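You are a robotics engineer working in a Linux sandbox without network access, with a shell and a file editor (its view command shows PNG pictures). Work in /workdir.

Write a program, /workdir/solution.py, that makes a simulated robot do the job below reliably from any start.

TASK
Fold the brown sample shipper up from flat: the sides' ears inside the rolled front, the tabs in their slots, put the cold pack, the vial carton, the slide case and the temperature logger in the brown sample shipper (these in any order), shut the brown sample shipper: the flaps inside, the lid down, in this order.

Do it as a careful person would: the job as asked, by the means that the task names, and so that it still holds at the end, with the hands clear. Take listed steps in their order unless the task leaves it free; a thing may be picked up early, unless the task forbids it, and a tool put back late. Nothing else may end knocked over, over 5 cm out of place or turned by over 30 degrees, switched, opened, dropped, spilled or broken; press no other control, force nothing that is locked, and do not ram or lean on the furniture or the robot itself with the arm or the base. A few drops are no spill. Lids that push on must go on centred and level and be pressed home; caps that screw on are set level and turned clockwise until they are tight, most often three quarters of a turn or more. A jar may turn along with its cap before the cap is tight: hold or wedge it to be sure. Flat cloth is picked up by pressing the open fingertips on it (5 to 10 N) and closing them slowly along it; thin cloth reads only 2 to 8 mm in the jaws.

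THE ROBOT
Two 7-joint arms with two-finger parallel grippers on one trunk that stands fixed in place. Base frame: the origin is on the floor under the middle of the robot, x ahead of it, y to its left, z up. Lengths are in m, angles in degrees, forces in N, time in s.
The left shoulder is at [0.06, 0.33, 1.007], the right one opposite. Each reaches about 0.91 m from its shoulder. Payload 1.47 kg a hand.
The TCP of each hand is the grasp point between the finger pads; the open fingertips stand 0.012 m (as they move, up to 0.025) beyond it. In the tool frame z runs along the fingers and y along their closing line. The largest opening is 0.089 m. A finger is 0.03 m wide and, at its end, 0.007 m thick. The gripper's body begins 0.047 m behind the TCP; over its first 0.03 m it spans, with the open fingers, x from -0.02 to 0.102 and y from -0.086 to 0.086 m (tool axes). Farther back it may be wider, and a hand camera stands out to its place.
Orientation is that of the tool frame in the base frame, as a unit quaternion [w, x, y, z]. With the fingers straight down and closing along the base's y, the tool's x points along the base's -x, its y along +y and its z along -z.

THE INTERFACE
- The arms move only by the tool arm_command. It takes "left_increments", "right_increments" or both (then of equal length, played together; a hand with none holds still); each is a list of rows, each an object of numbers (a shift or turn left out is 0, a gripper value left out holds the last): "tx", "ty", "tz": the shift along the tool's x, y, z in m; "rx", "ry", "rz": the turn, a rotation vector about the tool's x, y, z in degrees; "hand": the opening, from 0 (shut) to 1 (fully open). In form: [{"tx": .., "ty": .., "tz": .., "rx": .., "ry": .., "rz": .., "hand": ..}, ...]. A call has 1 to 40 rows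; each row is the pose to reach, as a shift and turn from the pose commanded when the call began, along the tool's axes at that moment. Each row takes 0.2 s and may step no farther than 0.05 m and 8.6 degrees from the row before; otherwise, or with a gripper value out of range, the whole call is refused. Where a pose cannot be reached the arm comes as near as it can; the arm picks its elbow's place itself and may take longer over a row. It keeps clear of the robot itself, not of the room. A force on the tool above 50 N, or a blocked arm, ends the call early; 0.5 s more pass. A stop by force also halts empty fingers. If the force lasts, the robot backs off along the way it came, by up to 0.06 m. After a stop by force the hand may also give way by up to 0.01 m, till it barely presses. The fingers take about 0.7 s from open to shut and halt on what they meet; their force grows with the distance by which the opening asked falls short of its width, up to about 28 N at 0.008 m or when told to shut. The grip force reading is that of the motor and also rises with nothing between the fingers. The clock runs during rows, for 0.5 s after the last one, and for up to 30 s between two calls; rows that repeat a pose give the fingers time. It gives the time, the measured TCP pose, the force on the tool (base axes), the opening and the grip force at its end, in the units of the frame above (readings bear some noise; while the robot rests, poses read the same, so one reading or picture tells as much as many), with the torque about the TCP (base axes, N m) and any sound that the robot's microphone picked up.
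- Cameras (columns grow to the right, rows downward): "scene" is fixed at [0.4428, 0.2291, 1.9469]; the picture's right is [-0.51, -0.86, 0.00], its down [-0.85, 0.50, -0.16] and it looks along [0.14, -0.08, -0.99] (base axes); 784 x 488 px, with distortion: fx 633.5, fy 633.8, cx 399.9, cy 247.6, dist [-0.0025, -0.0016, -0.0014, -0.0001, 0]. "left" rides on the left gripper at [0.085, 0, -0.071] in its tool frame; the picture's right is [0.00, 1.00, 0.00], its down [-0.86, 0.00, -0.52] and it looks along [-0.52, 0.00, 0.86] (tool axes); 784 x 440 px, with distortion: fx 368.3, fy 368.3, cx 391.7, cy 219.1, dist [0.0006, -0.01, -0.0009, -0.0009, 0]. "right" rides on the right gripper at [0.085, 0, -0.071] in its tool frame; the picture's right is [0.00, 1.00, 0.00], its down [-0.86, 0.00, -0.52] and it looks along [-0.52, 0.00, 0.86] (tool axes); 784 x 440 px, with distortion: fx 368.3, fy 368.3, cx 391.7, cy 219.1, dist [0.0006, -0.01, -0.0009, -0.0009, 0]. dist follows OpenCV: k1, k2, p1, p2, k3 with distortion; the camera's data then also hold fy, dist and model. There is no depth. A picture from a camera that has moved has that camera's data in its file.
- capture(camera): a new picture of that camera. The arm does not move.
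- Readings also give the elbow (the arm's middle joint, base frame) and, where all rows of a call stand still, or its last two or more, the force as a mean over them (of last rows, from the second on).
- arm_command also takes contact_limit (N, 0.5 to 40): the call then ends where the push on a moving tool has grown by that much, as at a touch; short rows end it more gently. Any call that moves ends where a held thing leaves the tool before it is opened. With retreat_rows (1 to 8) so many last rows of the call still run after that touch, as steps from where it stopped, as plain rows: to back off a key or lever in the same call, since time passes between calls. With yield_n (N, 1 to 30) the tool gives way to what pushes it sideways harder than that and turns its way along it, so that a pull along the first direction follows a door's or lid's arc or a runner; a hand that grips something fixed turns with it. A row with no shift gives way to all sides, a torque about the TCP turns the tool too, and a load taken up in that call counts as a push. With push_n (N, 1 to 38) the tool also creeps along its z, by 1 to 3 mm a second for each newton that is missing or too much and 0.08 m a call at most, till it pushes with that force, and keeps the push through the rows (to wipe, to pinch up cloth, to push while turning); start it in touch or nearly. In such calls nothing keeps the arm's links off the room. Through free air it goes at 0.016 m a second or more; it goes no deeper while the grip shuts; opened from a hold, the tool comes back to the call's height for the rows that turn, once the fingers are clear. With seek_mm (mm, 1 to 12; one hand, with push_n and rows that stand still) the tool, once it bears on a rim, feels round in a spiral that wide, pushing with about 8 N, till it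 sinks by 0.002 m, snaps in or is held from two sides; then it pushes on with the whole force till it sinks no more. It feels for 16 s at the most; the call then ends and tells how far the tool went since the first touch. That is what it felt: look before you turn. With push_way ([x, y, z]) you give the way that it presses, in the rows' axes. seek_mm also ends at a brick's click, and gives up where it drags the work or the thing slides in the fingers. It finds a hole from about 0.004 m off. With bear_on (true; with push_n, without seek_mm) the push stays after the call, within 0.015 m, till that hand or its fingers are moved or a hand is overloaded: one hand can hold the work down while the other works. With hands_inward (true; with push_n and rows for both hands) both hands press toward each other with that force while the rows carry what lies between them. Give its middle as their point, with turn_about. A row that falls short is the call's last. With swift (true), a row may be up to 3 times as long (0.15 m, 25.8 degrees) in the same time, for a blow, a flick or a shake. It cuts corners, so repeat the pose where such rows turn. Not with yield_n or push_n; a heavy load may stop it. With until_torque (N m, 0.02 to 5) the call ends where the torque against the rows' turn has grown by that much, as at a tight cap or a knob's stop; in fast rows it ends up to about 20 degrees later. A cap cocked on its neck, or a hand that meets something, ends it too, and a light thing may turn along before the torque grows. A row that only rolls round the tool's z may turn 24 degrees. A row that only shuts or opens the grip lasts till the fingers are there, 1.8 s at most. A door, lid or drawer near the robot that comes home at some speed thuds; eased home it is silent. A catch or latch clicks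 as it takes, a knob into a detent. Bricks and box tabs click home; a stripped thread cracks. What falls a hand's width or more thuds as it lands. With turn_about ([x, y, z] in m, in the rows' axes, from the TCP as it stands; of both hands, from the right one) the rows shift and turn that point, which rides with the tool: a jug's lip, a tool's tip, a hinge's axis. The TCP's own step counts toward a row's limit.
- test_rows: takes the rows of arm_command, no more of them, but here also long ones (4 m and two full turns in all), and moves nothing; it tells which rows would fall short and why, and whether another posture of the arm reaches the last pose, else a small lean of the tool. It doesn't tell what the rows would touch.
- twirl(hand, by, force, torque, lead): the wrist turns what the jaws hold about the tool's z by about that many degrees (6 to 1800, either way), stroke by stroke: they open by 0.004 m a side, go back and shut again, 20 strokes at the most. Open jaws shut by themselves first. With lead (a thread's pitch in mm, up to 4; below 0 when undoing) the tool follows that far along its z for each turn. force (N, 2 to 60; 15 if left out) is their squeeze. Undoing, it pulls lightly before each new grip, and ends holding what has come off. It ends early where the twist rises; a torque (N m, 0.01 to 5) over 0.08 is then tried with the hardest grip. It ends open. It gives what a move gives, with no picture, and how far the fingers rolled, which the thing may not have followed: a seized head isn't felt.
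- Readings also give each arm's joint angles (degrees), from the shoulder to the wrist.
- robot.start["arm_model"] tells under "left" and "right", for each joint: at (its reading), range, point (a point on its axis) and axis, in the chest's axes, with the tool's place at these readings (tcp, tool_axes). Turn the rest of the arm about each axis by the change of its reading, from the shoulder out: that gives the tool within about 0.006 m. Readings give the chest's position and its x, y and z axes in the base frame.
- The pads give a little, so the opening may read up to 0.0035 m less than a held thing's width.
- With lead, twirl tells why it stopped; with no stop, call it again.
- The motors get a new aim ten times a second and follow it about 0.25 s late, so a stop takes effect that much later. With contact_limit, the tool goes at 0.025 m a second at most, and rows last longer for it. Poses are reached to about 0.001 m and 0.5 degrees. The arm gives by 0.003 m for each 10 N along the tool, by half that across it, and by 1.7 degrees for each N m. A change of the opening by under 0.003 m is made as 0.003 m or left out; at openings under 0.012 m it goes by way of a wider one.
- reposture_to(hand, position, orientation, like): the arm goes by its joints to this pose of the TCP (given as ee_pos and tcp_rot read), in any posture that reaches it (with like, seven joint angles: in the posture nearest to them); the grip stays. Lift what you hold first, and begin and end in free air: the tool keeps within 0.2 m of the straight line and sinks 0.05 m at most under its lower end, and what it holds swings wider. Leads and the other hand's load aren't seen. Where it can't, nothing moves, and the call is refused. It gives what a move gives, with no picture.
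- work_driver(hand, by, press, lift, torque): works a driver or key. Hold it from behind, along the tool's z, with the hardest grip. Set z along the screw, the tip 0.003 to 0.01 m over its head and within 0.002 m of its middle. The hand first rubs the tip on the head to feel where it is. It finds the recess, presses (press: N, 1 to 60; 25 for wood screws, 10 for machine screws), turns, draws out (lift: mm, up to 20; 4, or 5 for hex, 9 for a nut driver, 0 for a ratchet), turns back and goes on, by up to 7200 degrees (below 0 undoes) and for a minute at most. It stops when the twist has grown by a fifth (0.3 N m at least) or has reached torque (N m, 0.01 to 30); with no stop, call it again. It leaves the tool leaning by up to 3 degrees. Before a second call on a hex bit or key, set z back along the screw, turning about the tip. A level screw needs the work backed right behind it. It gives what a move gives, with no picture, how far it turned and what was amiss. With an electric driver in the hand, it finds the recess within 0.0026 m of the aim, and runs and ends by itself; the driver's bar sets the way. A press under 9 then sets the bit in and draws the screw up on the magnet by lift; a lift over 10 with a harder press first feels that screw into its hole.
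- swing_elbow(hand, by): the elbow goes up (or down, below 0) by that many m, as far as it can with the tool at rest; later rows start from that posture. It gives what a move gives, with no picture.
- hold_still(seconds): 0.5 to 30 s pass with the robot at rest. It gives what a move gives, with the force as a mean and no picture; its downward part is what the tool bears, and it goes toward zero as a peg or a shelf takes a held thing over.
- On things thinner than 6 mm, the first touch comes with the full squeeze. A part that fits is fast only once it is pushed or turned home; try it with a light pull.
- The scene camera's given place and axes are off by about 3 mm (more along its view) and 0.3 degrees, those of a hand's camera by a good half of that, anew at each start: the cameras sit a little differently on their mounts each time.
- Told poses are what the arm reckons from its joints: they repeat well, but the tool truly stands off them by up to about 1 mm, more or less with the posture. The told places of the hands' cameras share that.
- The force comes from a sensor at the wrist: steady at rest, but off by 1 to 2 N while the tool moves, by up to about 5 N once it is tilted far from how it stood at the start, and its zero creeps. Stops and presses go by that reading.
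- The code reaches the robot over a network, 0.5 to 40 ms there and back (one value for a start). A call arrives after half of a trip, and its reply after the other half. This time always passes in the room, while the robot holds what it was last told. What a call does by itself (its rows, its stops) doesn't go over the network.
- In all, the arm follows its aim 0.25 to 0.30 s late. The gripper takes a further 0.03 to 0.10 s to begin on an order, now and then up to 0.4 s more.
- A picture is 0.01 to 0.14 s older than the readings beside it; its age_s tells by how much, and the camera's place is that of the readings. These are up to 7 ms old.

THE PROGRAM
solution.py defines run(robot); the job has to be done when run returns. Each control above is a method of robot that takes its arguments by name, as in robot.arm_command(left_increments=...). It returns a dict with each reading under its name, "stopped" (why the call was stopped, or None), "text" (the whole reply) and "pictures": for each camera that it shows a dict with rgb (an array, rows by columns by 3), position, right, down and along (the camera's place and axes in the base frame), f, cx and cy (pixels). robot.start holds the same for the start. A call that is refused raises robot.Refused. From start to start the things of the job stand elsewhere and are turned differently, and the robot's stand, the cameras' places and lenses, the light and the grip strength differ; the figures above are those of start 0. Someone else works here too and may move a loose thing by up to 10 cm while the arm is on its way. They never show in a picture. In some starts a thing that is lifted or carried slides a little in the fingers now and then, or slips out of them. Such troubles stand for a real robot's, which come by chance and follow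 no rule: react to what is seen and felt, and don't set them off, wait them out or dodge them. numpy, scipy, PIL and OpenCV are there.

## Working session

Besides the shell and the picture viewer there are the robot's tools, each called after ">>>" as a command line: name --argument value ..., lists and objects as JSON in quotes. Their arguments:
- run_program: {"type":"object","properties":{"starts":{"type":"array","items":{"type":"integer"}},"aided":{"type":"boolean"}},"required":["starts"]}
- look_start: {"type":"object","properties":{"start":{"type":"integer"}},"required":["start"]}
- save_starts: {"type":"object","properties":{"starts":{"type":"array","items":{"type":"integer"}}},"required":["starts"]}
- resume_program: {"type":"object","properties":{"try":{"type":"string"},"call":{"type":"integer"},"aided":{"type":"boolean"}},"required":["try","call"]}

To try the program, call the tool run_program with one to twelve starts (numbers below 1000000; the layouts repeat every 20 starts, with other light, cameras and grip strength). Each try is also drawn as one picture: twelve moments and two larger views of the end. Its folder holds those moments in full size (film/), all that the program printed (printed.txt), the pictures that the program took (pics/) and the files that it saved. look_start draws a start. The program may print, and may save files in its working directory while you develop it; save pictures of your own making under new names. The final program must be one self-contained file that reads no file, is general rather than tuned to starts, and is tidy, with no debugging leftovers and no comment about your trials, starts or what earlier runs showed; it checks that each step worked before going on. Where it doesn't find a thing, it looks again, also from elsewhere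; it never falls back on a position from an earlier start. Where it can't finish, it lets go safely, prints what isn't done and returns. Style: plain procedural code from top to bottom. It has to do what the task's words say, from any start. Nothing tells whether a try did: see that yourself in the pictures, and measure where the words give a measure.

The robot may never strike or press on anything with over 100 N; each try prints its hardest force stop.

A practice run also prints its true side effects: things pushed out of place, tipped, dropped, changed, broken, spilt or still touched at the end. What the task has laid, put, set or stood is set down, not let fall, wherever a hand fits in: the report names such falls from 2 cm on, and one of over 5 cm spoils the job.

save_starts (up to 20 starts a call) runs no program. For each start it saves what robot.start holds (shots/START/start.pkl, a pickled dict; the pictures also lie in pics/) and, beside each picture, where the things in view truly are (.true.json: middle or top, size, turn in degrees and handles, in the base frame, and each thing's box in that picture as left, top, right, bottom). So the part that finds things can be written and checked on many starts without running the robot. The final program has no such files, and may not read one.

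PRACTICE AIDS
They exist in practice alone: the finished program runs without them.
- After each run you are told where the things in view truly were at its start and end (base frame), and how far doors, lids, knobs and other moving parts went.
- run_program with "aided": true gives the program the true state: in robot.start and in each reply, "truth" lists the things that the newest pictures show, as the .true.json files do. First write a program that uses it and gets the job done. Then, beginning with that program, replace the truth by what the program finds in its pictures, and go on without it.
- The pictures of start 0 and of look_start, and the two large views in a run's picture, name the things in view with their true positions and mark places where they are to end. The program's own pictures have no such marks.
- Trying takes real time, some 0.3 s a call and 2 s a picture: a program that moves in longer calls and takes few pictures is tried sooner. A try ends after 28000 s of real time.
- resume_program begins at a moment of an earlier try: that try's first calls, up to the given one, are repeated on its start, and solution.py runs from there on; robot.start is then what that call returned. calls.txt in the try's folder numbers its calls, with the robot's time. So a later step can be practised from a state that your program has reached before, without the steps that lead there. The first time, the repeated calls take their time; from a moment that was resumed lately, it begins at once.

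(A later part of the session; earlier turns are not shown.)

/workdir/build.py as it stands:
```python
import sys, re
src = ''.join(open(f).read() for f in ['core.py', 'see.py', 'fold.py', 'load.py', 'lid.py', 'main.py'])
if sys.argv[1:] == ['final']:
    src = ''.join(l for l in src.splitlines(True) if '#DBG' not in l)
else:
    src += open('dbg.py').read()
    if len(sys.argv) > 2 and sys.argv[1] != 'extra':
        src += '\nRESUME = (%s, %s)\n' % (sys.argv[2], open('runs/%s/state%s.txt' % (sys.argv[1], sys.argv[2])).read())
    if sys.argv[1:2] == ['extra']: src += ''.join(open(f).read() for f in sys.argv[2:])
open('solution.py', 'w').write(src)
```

View /workdir/v/e3.png

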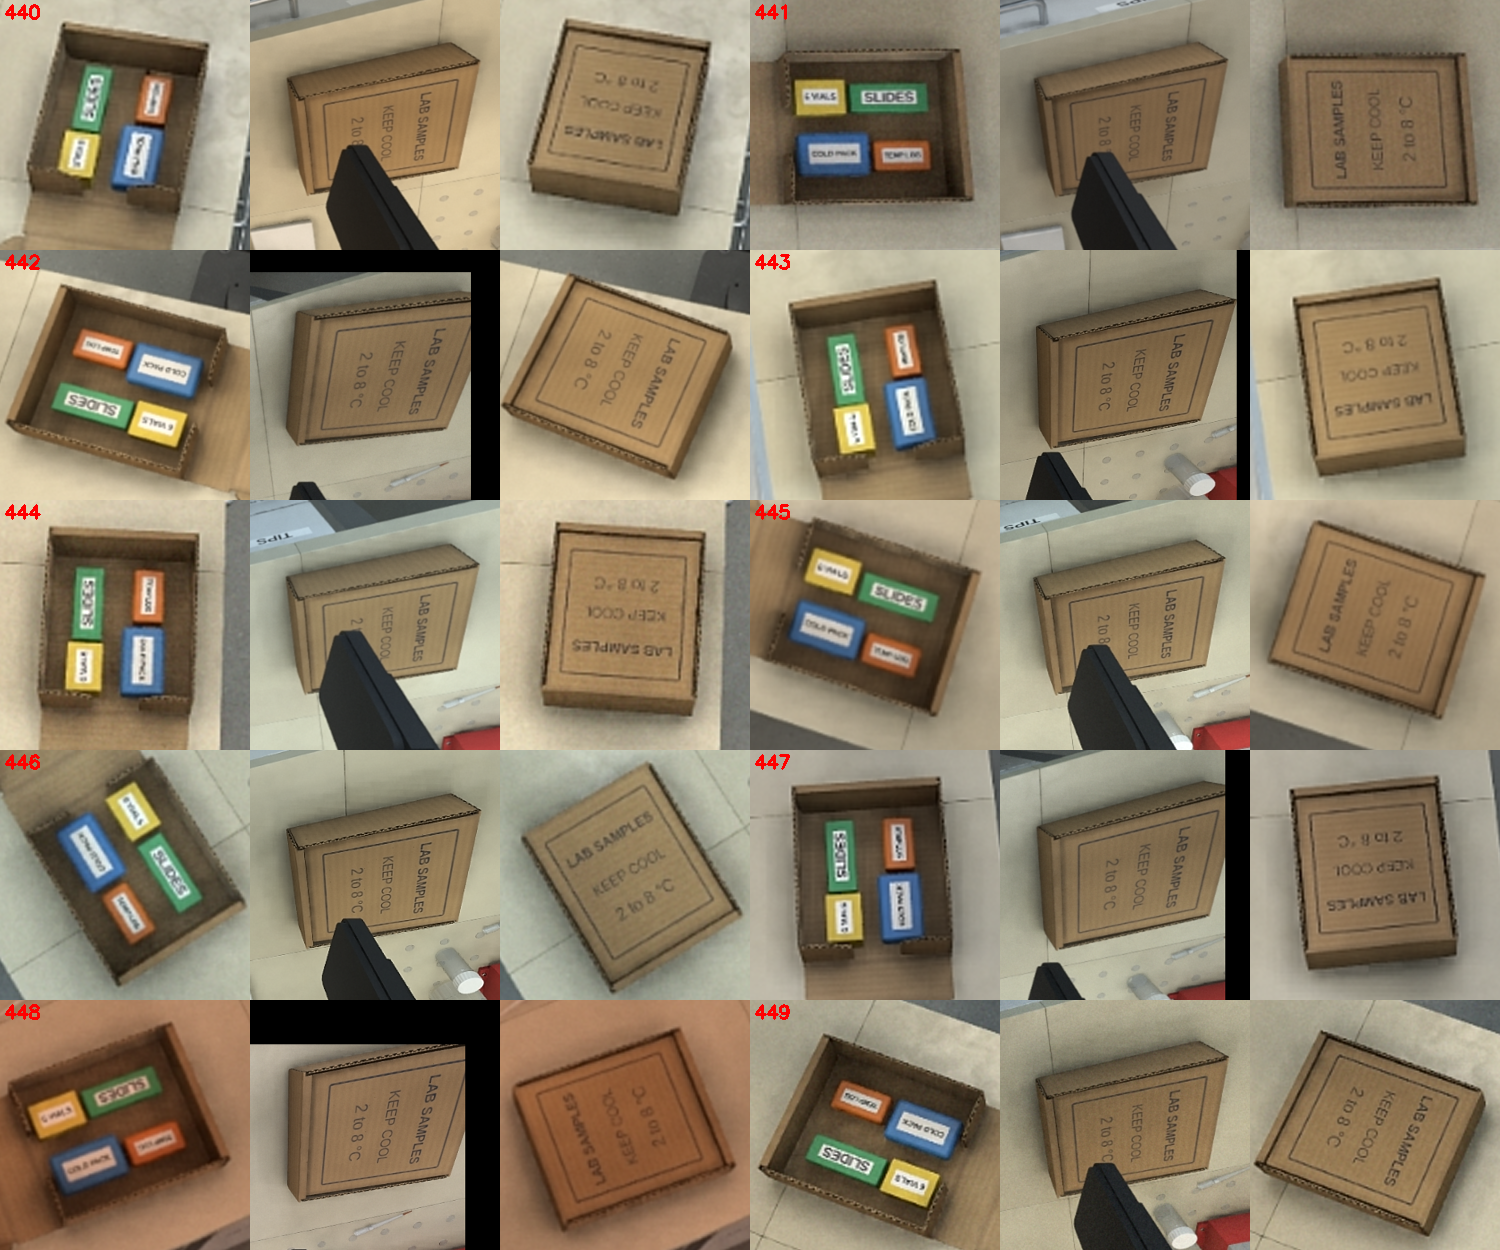

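```bash
cd /workdir && cat > x9.py <<'E'

_mark = mark
def mark(number, what):
    _mark(number, what)
    if number == 10: raise SystemExit
E
python3 build.py extra x9.py; sed -n 26,112p runs/078_start443/calls.txt | awk '{printf "%s:%.1f%s ", $1, $2-p, ($4=="arm_command"?"":substr($4,1,1)); p=$2}'; echo; echo;  sed -n 453,672p runs/078_start443/calls.txt | awk '{printf "%.1f%s ", $2-p, ($4=="arm_command"?"":substr($4,1,1)); p=$2}'
```

```text
26:36.9 27:1.7 28:0.9 29:1.0 30:0.8 31:0.9 32:1.1 33:1.0 34:0.7 35:1.0 36:1.3 37:1.2 38:1.2 39:1.0 40:0.7 41:1.3 42:1.5 43:1.2 44:4.4 45:1.5 46:1.0 47:2.5 48:0.0c 49:0.0c 50:0.0c 51:3.2 52:1.2 53:1.2 54:1.0 55:0.0c 56:0.0c 57:0.0c 58:4.0 59:2.4 60:1.0 61:1.0 62:0.7 63:0.8 64:1.0 65:0.9 66:0.8 67:0.7 68:0.8 69:1.4 70:1.2 71:1.1 72:1.0 73:0.8 74:1.0 75:1.8 76:1.7 77:0.8 78:0.9 79:0.8 80:0.8 81:1.0 82:0.7 83:0.8 84:0.8 85:0.7 86:1.4 87:1.2 88:1.0 89:0.7 90:0.8 91:1.0 92:0.9 93:1.0 94:2.0h 95:1.6 96:1.6 97:1.0 98:1.3 99:0.8 100:0.8 101:1.5 102:2.5 103:4.6h 104:1.7 105:1.5 106:1.2 107:0.9 108:0.8 109:2.8 110:1.0 111:2.5 112:0.0c 

646.0c 3.3 1.4 1.1 1.0 1.6 0.8 0.9 0.8 0.8 0.8 1.3 1.2 1.0 0.7 1.0 1.1 0.8 0.8 1.0 0.7 0.8 1.0 0.7 0.8 0.9 1.4 1.2 1.0 0.7 1.2 0.9 0.8 0.9 0.8 0.8 1.0 0.7 1.6 1.6 1.4 1.1 1.0 0.8 0.9 1.0 0.9 1.0 1.3 0.8 1.4 2.6 1.7 1.0 0.9 0.8 0.8 1.0 0.9 0.8 0.7 1.4 1.2 0.9 0.8 1.2 0.8 0.8 0.9 0.8 0.8 0.9 0.8 0.8 0.9 1.4 1.2 0.7 1.0 0.9 0.8 1.0 0.9 0.8 0.9 0.8 0.8 0.7 1.4 1.2 1.0 0.8 0.9 0.8 0.9 1.0 1.4 0.8 0.7 1.4 2.6 1.4 1.1 1.0 1.5 0.8 1.0 0.7 0.8 1.0 1.3 1.2 1.0 0.7 1.8 0.8 0.8 1.0 0.7 0.8 1.1 0.8 0.8 0.7 1.4 1.2 1.0 0.7 1.2 0.9 0.8 0.9 0.8 0.8 0.9 0.8 0.8 0.8 1.3 1.2 1.0 0.8 0.9 0.8 0.9 1.0 1.6 0.7 0.8 1.4 2.6 1.4 2.3 0.8 4.2 1.8 1.0 2.7 1.9r 0.0c 0.0c 0.0c 3.6 1.2 1.2 1.0 0.0c 0.0c 0.1c 3.3 1.4 1.1 1.0 0.9 0.8 1.0 0.8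 0.7 0.8 0.8 1.3 1.2 1.0 0.8 0.9 1.0 1.8 1.6 0.7 1.0 0.8 0.8 0.9 0.8 0.8 0.7 1.4 1.2 1.0 0.7 1.0 1.0 1.0 2.0h 0.9 0.8 0.9 1.4 0.8 1.4 2.5 1.4 1.4 1.2 1.1 0.8 3.2 0.7 2.8 0.0c 
```

>>> run_program --starts '[443,433]' --aided true

```text
start 443: the program ran to its end; ended at 871 s after 658 calls; force stops 1, the hardest at 50 N; side effects: none; picture: runs/079_start443/film.png
truly, at the start (base frame, m): brown sample shipper middle [0.475, 0.199, 0.851], turned -21.0 degrees; cold pack middle [0.376, -0.071, 0.858], turned -126.0 degrees; brown sample shipper inside top [0.475, 0.201, 0.853], turned -21.0 degrees; vial carton middle [0.477, -0.073, 0.861], turned -93.0 degrees; slide case middle [0.534, -0.073, 0.858], turned -81.0 degrees; temperature logger middle [0.602, -0.024, 0.858], turned -96.0 degrees; brown sample shipper left front ear middle [0.34, 0.126, 0.851], turned to -0.0 degrees (shut 90.0, open 0.0); brown sample shipper front wall middle [0.434, 0.093, 0.851], turned to -0.0 degrees (shut 90.0, open 0.0); brown sample shipper wall top middle [0.424, 0.069, 0.851], turned to 0.0 degrees (shut 90.0, open 0.0); brown sample shipper left side middle [0.382, 0.235, 0.851], turned to 0.0 degrees (shut 90.0, open 0.0); brown sample shipper inner wall middle [0.415, 0.045, 0.851], turned to 0.0 degrees (shut 90.0, open 0.0); brown sample shipper right front ear middle [0.525, 0.055, 0.851], turned to -0.0 degrees (shut 90.0, open 0.0); brown sample shipper right side middle [0.567, 0.164, 0.851], turned to 0.0 degrees (shut 90.0, open 0.0); brown sample shipper left back ear middle [0.424, 0.341, 0.851], turned to 0.0 degrees (shut 90.0, open 0.0); brown sample shipper back wall middle [0.516, 0.306, 0.851], turned to -0.0 degrees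 (shut 90.0, open 0.0); used pipette tip middle [0.617, 0.093, 0.853], turned -160.0 degrees
truly, at the end (base frame, m): brown sample shipper middle [0.472, -0.047, 0.851], turned -4.0 degrees; cold pack middle [0.447, -0.008, 0.861], turned -93.0 degrees; brown sample shipper inside top [0.472, -0.045, 0.853], turned -4.0 degrees; vial carton middle [0.508, 0.001, 0.864], turned -93.0 degrees; slide case middle [0.504, -0.072, 0.861], turned -94.0 degrees; temperature logger middle [0.441, -0.078, 0.861], turned -93.0 degrees; thumb nut middle [0.401, -0.453, 0.876], turned -90.0 degrees; brown sample shipper left lid wing middle [0.402, 0.184, 0.864], turned to 46.7 degrees (shut 90.0, open 0.0); purple vial middle [0.401, -0.495, 0.876], turned -90.0 degrees; thumb nut middle [0.485, -0.453, 0.876], turned -90.0 degrees; red vial middle [0.443, -0.495, 0.876], turned -90.0 degrees; brown sample shipper lid flap middle [0.492, 0.28, 0.852], turned to 0.4 degrees (shut 90.0, open 0.0); brown sample shipper wall top middle [0.466, -0.135, 0.896], turned to 91.4 degrees (shut 90.0, open 0.0); thermometer middle [0.569, -0.453, 0.904], turned -90.0 degrees; yellow vial middle [0.485, -0.495, 0.876], turned -90.0 degrees; blue vial middle [0.443, -0.537, 0.876], turned -90.0 degrees
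truly, parts that move: brown sample shipper left front ear turns from 90 (shut) to 0 (open) degrees: -0 at the start, -12.8 to 163.7 on the way, 89.6 at the end; brown sample shipper front wall turns from 90 (shut) to 0 (open) degrees: -0 at the start, -0.1 to 90.7 on the way, 89.4 at the end; brown sample shipper wall top turns from 90 (shut) to 0 (open) degrees: 0 at the start, -0.4 to 93.8 on the way, 91.4 at the end; brown sample shipper left side turns from 90 (shut) to 0 (open) degrees: 0 at the start, 0 to 140.6 on the way, 89.6 at the end; brown sample shipper inner wall turns from 90 (shut) to 0 (open) degrees: 0 at the start, 0 to 140.4 on the way, 87 at the end; brown sample shipper right front ear turns from 90 (shut) to 0 (open) degrees: -0 at the start, -0.4 to 159.7 on the way, 89.6 at the end; brown sample shipper right side turns from 90 (shut) to 0 (open) degrees: 0 at the start, 0 to 134.3 on the way, 89.3 at the end; brown sample shipper left back ear turns from 90 (shut) to 0 (open) degrees: 0 at the start, -12.8 to 162.8 on the way, 89.6 at the end
Trouble: stopped in row 2 (left hand): the force on the tool passed its limit at 50 N (the readings are from after the stop); the commanded pose is now the measured one.

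start 433: the program ran to its end; ended at 673 s after 464 calls; force stops 1, the hardest at 52 N; side effects: none; picture: runs/079_start433/film.png
truly, at the start (base frame, m): brown sample shipper middle [0.384, 0.195, 0.851], turned -15.0 degrees; cold pack middle [0.33, -0.074, 0.858], turned -94.0 degrees; brown sample shipper inside top [0.385, 0.197, 0.853], turned -15.0 degrees; vial carton middle [0.413, -0.09, 0.861], turned 83.0 degrees; slide case middle [0.478, -0.104, 0.858], turned -74.0 degrees; temperature logger middle [0.54, -0.138, 0.858], turned -92.0 degrees; brown sample shipper right side middle [0.48, 0.169, 0.851], turned to 0.0 degrees (shut 90.0, open 0.0); brown sample shipper back wall middle [0.414, 0.306, 0.851], turned to -0.0 degrees (shut 90.0, open 0.0); brown sample shipper right back ear middle [0.51, 0.279, 0.851], turned to 0.0 degrees (shut 90.0, open 0.0); brown sample shipper left side middle [0.288, 0.222, 0.851], turned to 0.0 degrees (shut 90.0, open 0.0); brown sample shipper front wall middle [0.354, 0.085, 0.851], turned to -0.0 degrees (shut 90.0, open 0.0); brown sample shipper right front ear middle [0.449, 0.057, 0.851], turned to -0.0 degrees (shut 90.0, open 0.0); brown sample shipper wall top middle [0.347, 0.06, 0.851], turned to 0.0 degrees (shut 90.0, open 0.0); brown sample shipper left back ear middle [0.319, 0.331, 0.851], turned to 0.0 degrees (shut 90.0, open 0.0); glass vial middle [0.67, 0.202, 0.943], turned -86.0 degrees; glass vial middle [0.67, 0.218, 0.943], turned -73.0 degrees
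truly, at the end (base frame, m): brown sample shipper middle [0.381, -0.05, 0.851], turned -1.0 degrees; cold pack middle [0.356, -0.01, 0.861], turned -91.0 degrees; brown sample shipper inside top [0.381, -0.048, 0.853], turned -1.0 degrees; vial carton middle [0.417, 0.0, 0.864], turned 89.0 degrees; slide case middle [0.414, -0.072, 0.861], turned -91.0 degrees; temperature logger middle [0.352, -0.082, 0.861], turned -91.0 degrees; thumb nut middle [0.351, -0.453, 0.876], turned -90.0 degrees; brown sample shipper lid flap middle [0.389, 0.278, 0.852], turned to 0.4 degrees (shut 90.0, open 0.0); thumb nut middle [0.435, -0.453, 0.876], turned -90.0 degrees; thermometer middle [0.519, -0.453, 0.904], turned -90.0 degrees; purple vial middle [0.351, -0.495, 0.876], turned -90.0 degrees; brown sample shipper wall top middle [0.379, -0.138, 0.896], turned to 91.5 degrees (shut 90.0, open 0.0); brown sample shipper left lid wing middle [0.303, 0.179, 0.864], turned to 47.2 degrees (shut 90.0, open 0.0); red vial middle [0.393, -0.495, 0.876], turned -90.0 degrees; pipette plunger middle [0.64, -0.35, 1.096], slid to -0.0 (shut 0.0, open 0.014); brown sample shipper front wall middle [0.379, -0.141, 0.874], turned to 89.4 degrees (shut 90.0, open 0.0)
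truly, parts that move: brown sample shipper right side turns from 90 (shut) to 0 (open) degrees: 0 at the start, 0 to 135.4 on the way, 89.4 at the end; brown sample shipper back wall turns from 90 (shut) to 0 (open) degrees: -0 at the start, -0.8 to 0.3 on the way, 0 at the end; brown sample shipper right back ear turns from 90 (shut) to 0 (open) degrees: 0 at the start, -2.2 to 163 on the way, 92 at the end; brown sample shipper left side turns from 90 (shut) to 0 (open) degrees: 0 at the start, 0 to 140.2 on the way, 89.6 at the end; brown sample shipper front wall turns from 90 (shut) to 0 (open) degrees: -0 at the start, -0.1 to 90.8 on the way, 89.4 at the end; brown sample shipper right front ear turns from 90 (shut) to 0 (open) degrees: -0 at the start, -2.2 to 162 on the way, 89.6 at the end; brown sample shipper wall top turns from 90 (shut) to 0 (open) degrees: 0 at the start, 0 to 93.4 on the way, 91.5 at the end; brown sample shipper left back ear turns from 90 (shut) to 0 (open) degrees: 0 at the start, -12 to 160.9 on the way, 91.1 at the end
Trouble: stopped in row 2 (left hand): the force on the tool passed its limit at 52 N (the readings are from after the stop); the commanded pose is now the measured one.
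```

```bash
cd /workdir && cp bak/solution_078.py solution.py && ls && wc -l core.py see.py fold.py load.py lid.py main.py solution.py
```

```text
an1.py
an2.py
an3.py
an4.py
an5.py
an6.py
bak
build.py
chk.py
cl.py
cl2.py
cl3.py
cl4.py
close.pkl
core.py
cs.py
dbg.py
dev.py
dl.py
e1.py
e2.py
e3.py
e4.py
e5.py
e6.py
e7.py
e8.py
e9.py
endv.py
fm.py
fm2.py
fm3.py
fold.py
im1.py
j1.py
j2.py
j3.py
jl.py
jt.py
lay.py
lb.py
lib0.py
lib1.py
lid.py
ll.sh
load.py
main.py
mk2.sh
old
p1.py
pics
post.py
runs
see.py
sheet.py
shots
solution.py
start0
stray.pkl
sv.py
sv2.py
t1.py
t10.py
t2.py
t3.py
t4.py
t5.py
t6.py
t7.py
t8.py
t9.py
tr.sh
v
x1.py
x2.py
x3.py
x5.py
x6.py
x7.py
x8.py
x9.py
   263 core.py
   331 see.py
   370 fold.py
   228 load.py
   192 lid.py
    70 main.py
  1395 solution.py
  2849 total
```

```bash
cd /workdir && cat fold.py
```

```text
# The way of the rolled front: the angles of its three creases, the finger's place on the inner wall, and its lean.
ROLL = (
    (35, 6, 70, 10, 30), (50, 6, 72, 10, 30), (65, 8, 74, 11, 30), (78, 10, 76, 13, 30), (88, 12, 78, 18, 30), (90, 13, 79, 23, 30),
    (90, 15, 80, 31, 28), (90, 30, 82, 32, 22), (90, 42, 86, 32, 16), (90, 52, 92, 33, 8), (90, 60, 98, 37, 0),
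)


def press(hand, newtons, zero):
    """Bears down until the tool feels that much from below, and gives way to what it feels from the side."""
    down = -W + 0.25 * toward_shoulder(hand, where(hand, TIP))
    for _ in range(7):
        felt = force(hand) - zero
        if felt[2] > newtons - 1.5:
            return
        move({hand: shifted(hand, down * min(0.5 * (newtons - felt[2]) + 0.5, 8) + np.clip(felt * (0.3, 0.3, 0), -3, 3))}, step=4)


def hold(hand, u, v, away, lean, newtons):
    """Presses the shipper on the table with the shut fingertips, the hand leaning along away."""
    R = axes(-W * cosd(lean) - away * sind(lean), -away)
    move({hand: [in_reach(hand, pose((u, v, 130), R, NOSE, 0)), pose((u, v, 10), R, NOSE)]})
    zero = force(hand)
    if not move({hand: pose((u, v, -7), R, NOSE)}, contact_limit=3):
        raise Trouble('the holding hand met nothing')
    press(hand, newtons, zero)
    st('hold')  #DBG
    look(shaded=True)
    if np.linalg.norm(where(hand, NOSE) - (u, v, 3)) > 12:
        raise Trouble('the shipper is not where the hand came down')


def let_go(hand, up):
    p, R = measured(hand)
    move({hand: (p + 3 * Z, R, None)}, step=8)
    move({hand: in_reach(hand, (p + up * Z, R, None))})


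def edge_pose(panel, d, w):
    """The shut hand with its narrow face d out from a panel's crease and its tip w above the table."""
    return pose(panel['hinge'] + panel['out'] * d + W * w, panel['R'], panel['nose'], 0)


def edge_place(hand, panel):
    p = where(hand, panel['nose']) - panel['hinge']
    return p @ panel['out'], p[2]


def flat_panel(u, v, out, width, R=None, rise=None, gap=6):
    """A panel that lies flat, with the hand's orientation and the corner of the fingertips that meets its edge."""
    R = axes(-W, out) if R is None else R
    nose = TIP + vec(-15 * np.sign(R[:, 0] @ out), -5 * np.sign(np.round(R[2, 1], 2)), 0)
    return {'hinge': vec(u, v, 0), 'out': out, 'width': width, 'R': R, 'nose': nose, 'rise': rise or 0.42 * width, 'start': width + gap}


def land(hand, panel):
    """Feels down to the table beyond a panel's edge; gives the free force and the height asked for."""
    for _ in range(4):
        move({hand: edge_pose(panel, panel['start'], 30)})
        for w in (19, 13, 8, 2, 0, -2, -4):
            if w > 0:
                zero = force(hand)
            move({hand: edge_pose(panel, panel['start'], w)}, step=6 if w > 2 else 3)
            if force(hand)[2] - zero[2] > (4 if w > 2 else 2.5) or edge_place(hand, panel)[1] < -1.5:
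                break
            st('down', w, round(edge_place(hand, panel)[1], 1))  #DBG
        floor = edge_place(hand, panel)[1]
        if floor < -1.5:
            w, floor = w - floor - 0.3, -0.3
            move({hand: edge_pose(panel, panel['start'], w)})
        if floor < 2:
            panel['floor'] = floor
            return zero, w
        st('landed high', floor)  #DBG
        move({hand: edge_pose(panel, panel['start'], floor + 30)})
        if floor > 10 and panel['out'] @ V < 0:
            raise Trouble('an item lies where the finger has to go')
        along = np.cross(W, panel['out'])
        panel['hinge'] = panel['hinge'] - 18 * along * np.sign(along @ (panel['hinge'] - (0, 150, 0)) + 0.1)
    raise Trouble('something lies where the finger has to go')


def lift_edge(hand, panel, newtons=17):
    """Presses on a flat panel's edge and carries it up, so that the crease keeps a bend."""
    holder, out, width, start = OTHER[hand], panel['out'], panel['width'], panel['start']
    outward = -out @ toward_shoulder(hand, panel['hinge'] + out * width)
    for _ in range(3):
        zero, w = land(hand, panel)
        floor, d, push, braced, more = panel['floor'], width + 2, 0, 0, 4
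        for _ in range(8):
            brace = max(0, min(12, 3 + 0.6 * push) - braced)
            d, w, braced = d - more, w - 0.4 * more * max(0, outward), braced + brace
            move({hand: edge_pose(panel, d, w), holder: shifted(holder, out * brace)}, step=2.5)
            felt, (edge, high) = force(hand) - zero, edge_place(hand, panel)
            push = felt @ out
            st('push', round(d, 1), round(w, 1), round(edge, 1), round(high, 1), round(floor, 1))  #DBG
            more = np.clip((newtons + 1 - push) * 0.5 + 0.1 * felt[2] * max(0, -outward), 0, 5)
            w += np.clip(floor - high + 0.4 * (felt[2] - 3), -2, 3)
            if (push > newtons - 2 and felt[2] < 5) or edge < width - 12:
                break
        met, raised = push > newtons / 2, False
        for step in range(10 if met else 0):
            a = np.degrees(np.arcsin(max(0, high - floor) / width))
            ahead = a + (5 if step == 0 else 8)
            d -= width * (cosd(a) - cosd(ahead)) + np.clip((newtons - push) * 0.5, -1, 3)
            w += width * (sind(ahead) - sind(a))
            move({hand: edge_pose(panel, d, w)}, step=4)
            push = (force(hand) - zero) @ out
            st('lift', round(edge_place(hand, panel)[1], 1))  #DBG
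            if push < (newtons / 2 if raised else 3):
                break
            edge, high = edge_place(hand, panel)
            edge += width - np.sqrt(width ** 2 - (high - floor) ** 2)
            raised = high - floor > min(19, panel['rise'])
            if high - floor > panel['rise']:
                wait(1.5)
                break
        if met:
            panel['hinge'] = panel['hinge'] + out * (edge - width)
        move({hand: edge_pose(panel, start + 3, 25 if met else 3), holder: shifted(holder, out * -0.6 * braced)})
        if raised or not met:
            return


def crease(hand, panel, angle, dwell, aside=0):
    """Raises a flat panel by its edge and folds it over by angle, while the other hand holds the card."""
    width, start = panel['width'], panel['start']

    def arc(a, preload=3):
        s, c, push = sind(a), cosd(a), np.interp(a, [20, 60], [preload, 3])
        if a <= 90:
            d, w = width * c + 1.5 * s - push, 1.5 + width * s - 1.5 * c - np.interp(a, [50, 85], [7, 10])
        else:
            d, w = (width - 9) * c + (1.5 - push) * s, 1.5 + (width - 9) * s - (1.5 - push) * c
        return clear(d, w, np.interp(a, [45, 90], [0, 1]))

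    def clear(d, w, part=1):
        p, R, gap = edge_pose(panel, d, w)
        return p + S['turn'] @ V * aside * part, R, gap

    move({hand: in_reach(hand, edge_pose(panel, start + 1, 70))})
    for _ in range(3):
        lift_edge(hand, panel)
        move({hand: edge_pose(panel, start + 2, 7)})
        move({hand: edge_pose(panel, start + 2, max(panel['floor'], 0) + 1)}, step=3)
        st('free')  #DBG
        zero = force(hand)
        for preload in (3, 4.5, 6):
            move({hand: arc(10, preload)}, step=3)
            st('preload', preload)  #DBG
            if (force(hand) - zero) @ panel['out'] > 9:
                break
        move({hand: [arc(a, preload) for a in (18, 27, 36, 45)]})
        st('45', S['reading'][hand + '_elbow'])  #DBG
        borne = np.linalg.norm(force(hand) - zero)
        move({hand: [arc(a, preload) for a in np.linspace(45, angle, 11)[1:]]})
        st('max', np.array(edge_place(hand, panel)))  #DBG
        borne = max(borne, np.linalg.norm(force(hand) - zero))
        if dwell:
            wait(dwell)
        back = start - width / 2 - 4
        move({hand: [arc(a) for a in (120, 95) if a < angle] + [clear(back, width + 2), in_reach(hand, clear(back, 95))]})
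        st('rest')  #DBG
        if borne > 1.8:
            return
    raise Trouble('a panel does not come up')


def bend_ear(hand, su, sv):
    """Swings an ear of a raised side in and far past its place, so that it rests square."""
    name = '%s %s ear' % ('near' if su < 0 else 'far', 'front' if sv < 0 else 'back')
    if bent(name):
        return
    up, inward, along = vec(su * sind(12), 0, cosd(12)), vec(-su * cosd(12), 0, sind(12)), sv * V
    root = vec(su * 76.5, sv * 88.3, 1.5) + 13 * up
    R = axes(-W, along)
    extremes = [root + vec(su * u, sv * v, 30) for u, v in ((30, 35), (-30, 25), (-45, -15), (-20, -40))]
    R = lean_for_reach(hand, extremes, R, toward_shoulder(hand, root)) @ R
    outline = np.array([(x, y * side, z) for x in (-15, 15) for side in (-1, 1) for y, z in ((5, 0), (12, -7), (13, -18))]) @ R.T

    def arc(a, r=33, high=0):
        normal = inward * cosd(a) - along * sind(a)
        point = root + r * (along * cosd(a) + inward * sind(a)) - normal * (1.5 + max(outline @ normal))
        return pose(point + W * (high + max(0, -5 - min(outline[:, 2]))), R, TIP, 0)

    S['folds'][name] = (0, 50, 105)
    move({hand: [in_reach(hand, arc(-20, 38, 80)), arc(-20, 38, 45), arc(-20, 38, 4)]})
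    move({hand: [arc(a) for a in (0, 20, 40, 60, 80, 100, 115, 130, 145, 157, 168)]})
    st('ear')  #DBG
    wait(3)
    move({hand: [arc(140), arc(110), arc(75), arc(65, 38), arc(65, 38, 70)]})
    st('ear rest')  #DBG
    S['folds'][name] = (80, 105)


def bent(name):
    return min(S['folds'].get(name, (0,))) > 0


def raise_panel(name, rests, *how):
    """Creases a panel that is still flat, and notes between which angles it then rests."""
    if not bent(name):
        S['folds'][name] = (0, rests[1] / 2, rests[1])
        crease(*how)
        S['folds'][name] = rests


def far_lifter(v):
    """The hand for a far panel's edge and the way it leans; the left elbow swings wide unless the shipper is turned to it."""
    within = stretch('right', *pose((135, v, 0), rot(U, 30) @ axes(-W, -U))[:2]) < REACH + 10
    return ('right', -1) if within and S['place'][2] < 3 else ('left', 1)


def raise_far_side():
    lifter, sv = far_lifter(42)
    hold(OTHER[lifter], -30, 20 if sv > 0 else 62, -sv * V, 40, 27)
    air(lifter, ((110, 42 + 160 * sv, 130), -U))
    raise_panel('far side', (62, 90), lifter, flat_panel(76.5, 42, U, 44.5, rot(U, -30 * sv) @ axes(-W, -U)), 142, 4, 25 * sv)
    air(lifter, ((110, 42 + 180 * sv, 130), -U))
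    let_go(OTHER[lifter], 70)


def raise_near_side():
    hold('right', 25, -40, -V, 40, 27)
    air('left', ((-130, 200, 130), -U))
    raise_panel('near side', (62, 90), 'left', flat_panel(-76.5, -35, -U, 44.5), 142, 4, 30)
    air('left', ((-100, 190, 130), -U), ((-100, 190, 130), V))
    look(shaded=True)
    bend_ear('left', -1, 1)
    bend_ear('left', 1, 1)
    air('left', ((0, 170, 170), V))
    let_go('right', 100)


def slant_for(point):
    """The least lean toward the robot, about the shipper's length, with which the right hand reaches a point."""
    return next((a for a in range(0, 30, 2) if stretch('right', *pose(point, rot(V, -a) @ axes(-W, U))[:2]) < FULL_REACH - 5), 30)


def free_spot(places):
    """Where along the inner wall's edge the items leave most room for the finger."""
    def room(u):
        return min(10, clearance(placed(grid((u - 13, u, u + 13), np.linspace(-150, -226, 7), 0), S['place']), places)) - 0.02 * abs(u)

    return max((0, -15, 15, -32, 32, -42, 42, -52, 52, -69, 69), key=room)


def curl_front():
    """Bends the front ears in, then creases the inner wall and the front wall so that both keep a bend."""
    u = free_spot(find_items())
    air('right', ((40, -200, 160), -V))
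    hold('left', 0, 35, V, 30, 27)
    bend_ear('right', 1, -1)
    air('right', ((0, -170, 130), -V))
    bend_ear('right', -1, -1)
    R = rot(V, -slant_for((u, -100, 65))) @ axes(-W, -V)
    inner = flat_panel(u, -143.3, -V, 44.7 if 20 < abs(u) < 62 else 42.2, R, rise=29)
    S['folds'] = {'roof': (0, 12), 'front': (0, 6)} | S['folds']
    raise_panel('inner', (50, 85), 'right', inner, 135, 1)
    raise_panel('front', (28, 62), 'right', flat_panel(u, inner['hinge'][1] + 51.8, -V, 53.3, R, rise=26, gap=30), 80, 3)
    let_go('left', 110)


def chain(a, b, c, s):
    """The point (v, w) on the inner wall's outside, s from its crease, at these angles of the front's creases."""
    v = -91.5 - 45 * cosd(a) - 6.8 * cosd(a + b) - s * cosd(a + b + c) - 1.5 * sind(a + b + c)
    w = 1.5 + 45 * sind(a) + 6.8 * sind(a + b) + s * sind(a + b + c) - 1.5 * cosd(a + b + c)
    return v, w


def square_sides():
    """Draws both sides upright with the left fingers on the back ears, and holds the shipper down by them."""
    R = axes(-W, V)

    def tips(w, gap):
        return pose((0, 87, w), R, (0, 0, tip_z(gap)), gap)

    move({'left': [tips(110, 89), tips(57, 89)]})
    zero = force('left')
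    for w, gap in ((50, 89), (47, 82), (44, 75), (41, 69), (38, 63), (31, 66)):
        move({'left': tips(w, gap)})
        st('sq', w, opening('left'))  #DBG
    if force('left')[2] - zero[2] < 3:
        raise Trouble('the back ears are not under the fingers')


def roll_front(slant):
    """Stands the front wall up, rolls the inner wall over the ears and pinches it against the front wall."""
    def finger(v, w, lean, gap):
        return pose((slant - 5, v, w), rot(U, lean) @ rot(V, -slant) @ axes(-W, U), (-15, -gap / 2, tip_z(gap)), gap)

    move({'right': [in_reach('right', finger(-160, 100, 30, 40)), finger(-148, 50, 30, 40)]})
    S['folds'] |= {'front': (28, 60, 92), 'roof': (0, 45, 90), 'inner': (50, 95, 140)}
    for a, b, c, s, lean in ROLL:
        v, w = chain(a, b, c, s)
        move({'right': finger(v, w, lean, (v + 93.5) / cosd(lean) if a == 90 else 39)}, step=6, turn=4)
        st('roll', a, b, c, opening('right'), S['reading']['right_gripper_force'])  #DBG
        if force('right')[2] > 18:
            raise Trouble('the inner wall jams')
    move({'right': finger(-72, 10, 0, 22)})
    move({'right': finger(-85, 10, 0, 0)})
    st('g', opening('right'), S['reading']['right_gripper_force'])  #DBG
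    if opening('right') > 26:
        raise Trouble('the inner wall has not rolled over')


def seat_tabs(slant):
    """Presses on the rolled front with the left hand while the right one works the tabs into their slots."""
    let_go('left', 50)
    air('left', ((-30, 170, 130), V), ((-30, 170, 130), -U))
    corner = TIP + vec(15, 0, 0)
    for back, aside in ((10, 0), (10, 8), (20, 8), (20, 16), (25, 24)):
        R = rot(U, -back) @ rot(V, -max(30, 28 + slant) - aside) @ axes(-W, -U)
        way = [pose(point, R, corner) for point in ((-75, 0, 120), (-68, -50, 68), (-64, -85.5, 57), (-64, -91, 35))]
        if can_reach('left', way):
            break
    log('lean', back, aside, slant)  #DBG
    move({'left': way[:-1]})
    zero, S['clicks'] = force('left'), 0
    for newtons in (24, 30, 34, 36):
        move({'right': shifted('right', (0, 0, 0), 10)})
        press('left', newtons, zero)
        st('pressed', where('left', corner))  #DBG
        move({'right': shifted('right', (0, 0, 0), 0)})
        st('shut', where('left', corner), opening('right'))  #DBG
        move({'right': shifted('right', (0, 0, 0), 12)})
        st('light', where('left', corner), opening('right'), S['clicks'])  #DBG
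        if S['clicks'] >= 2:
            press('left', 38, zero)
            wait(3)
            st('home', where('left', corner))  #DBG
            break
    let_go('left', 15)
    move({'left': way[1::-1]})
    park('left')
    move({'right': shifted('right', (0, 0, 0), 36)})
    move({'right': shifted('right', (0, 20, 0), 80)})
    let_go('right', 100)
    st('up')  #DBG
    if S['clicks'] < 2:
        raise Trouble('the tabs did not click home')


def front_slant(shift=0):
    """The lean that the right hand needs to roll the front, were the shipper shifted by this much."""
    return next((a for a in range(0, 30, 2) if slant_for(vec(a, -70, 60) + shift) <= a), 30)


def draw_nearer():
    """Drags the shipper toward the right shoulder, so that the right hand need not lean into the left one's way."""
    if front_slant() > 10:
        way, places, far = toward_shoulder('right', vec(0, -70, 0)), find_items(), 0
        front = grid((-60, -20, 20, 60), (-160, -195), 0)
        while far < 100 and front_slant(far * way) > 6 and clearance(placed(front + (far + 5) * way, S['place']), places) > 0:
            far += 5
        hold('left', 0, 35, V, 30, 10)
        move({'left': shifted('left', far * way)}, step=4)
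        set_place(S['place'] + S['turn'] @ way * far)
        st('drawn', far)  #DBG
        let_go('left', 110)


def lock_front():
    if len(S['folds']['front']) > 1:
        slant = front_slant()
        square_sides()
        roll_front(slant)
        seat_tabs(slant)
        S['folds'] |= {name: (90,) for name in S['folds']}
```

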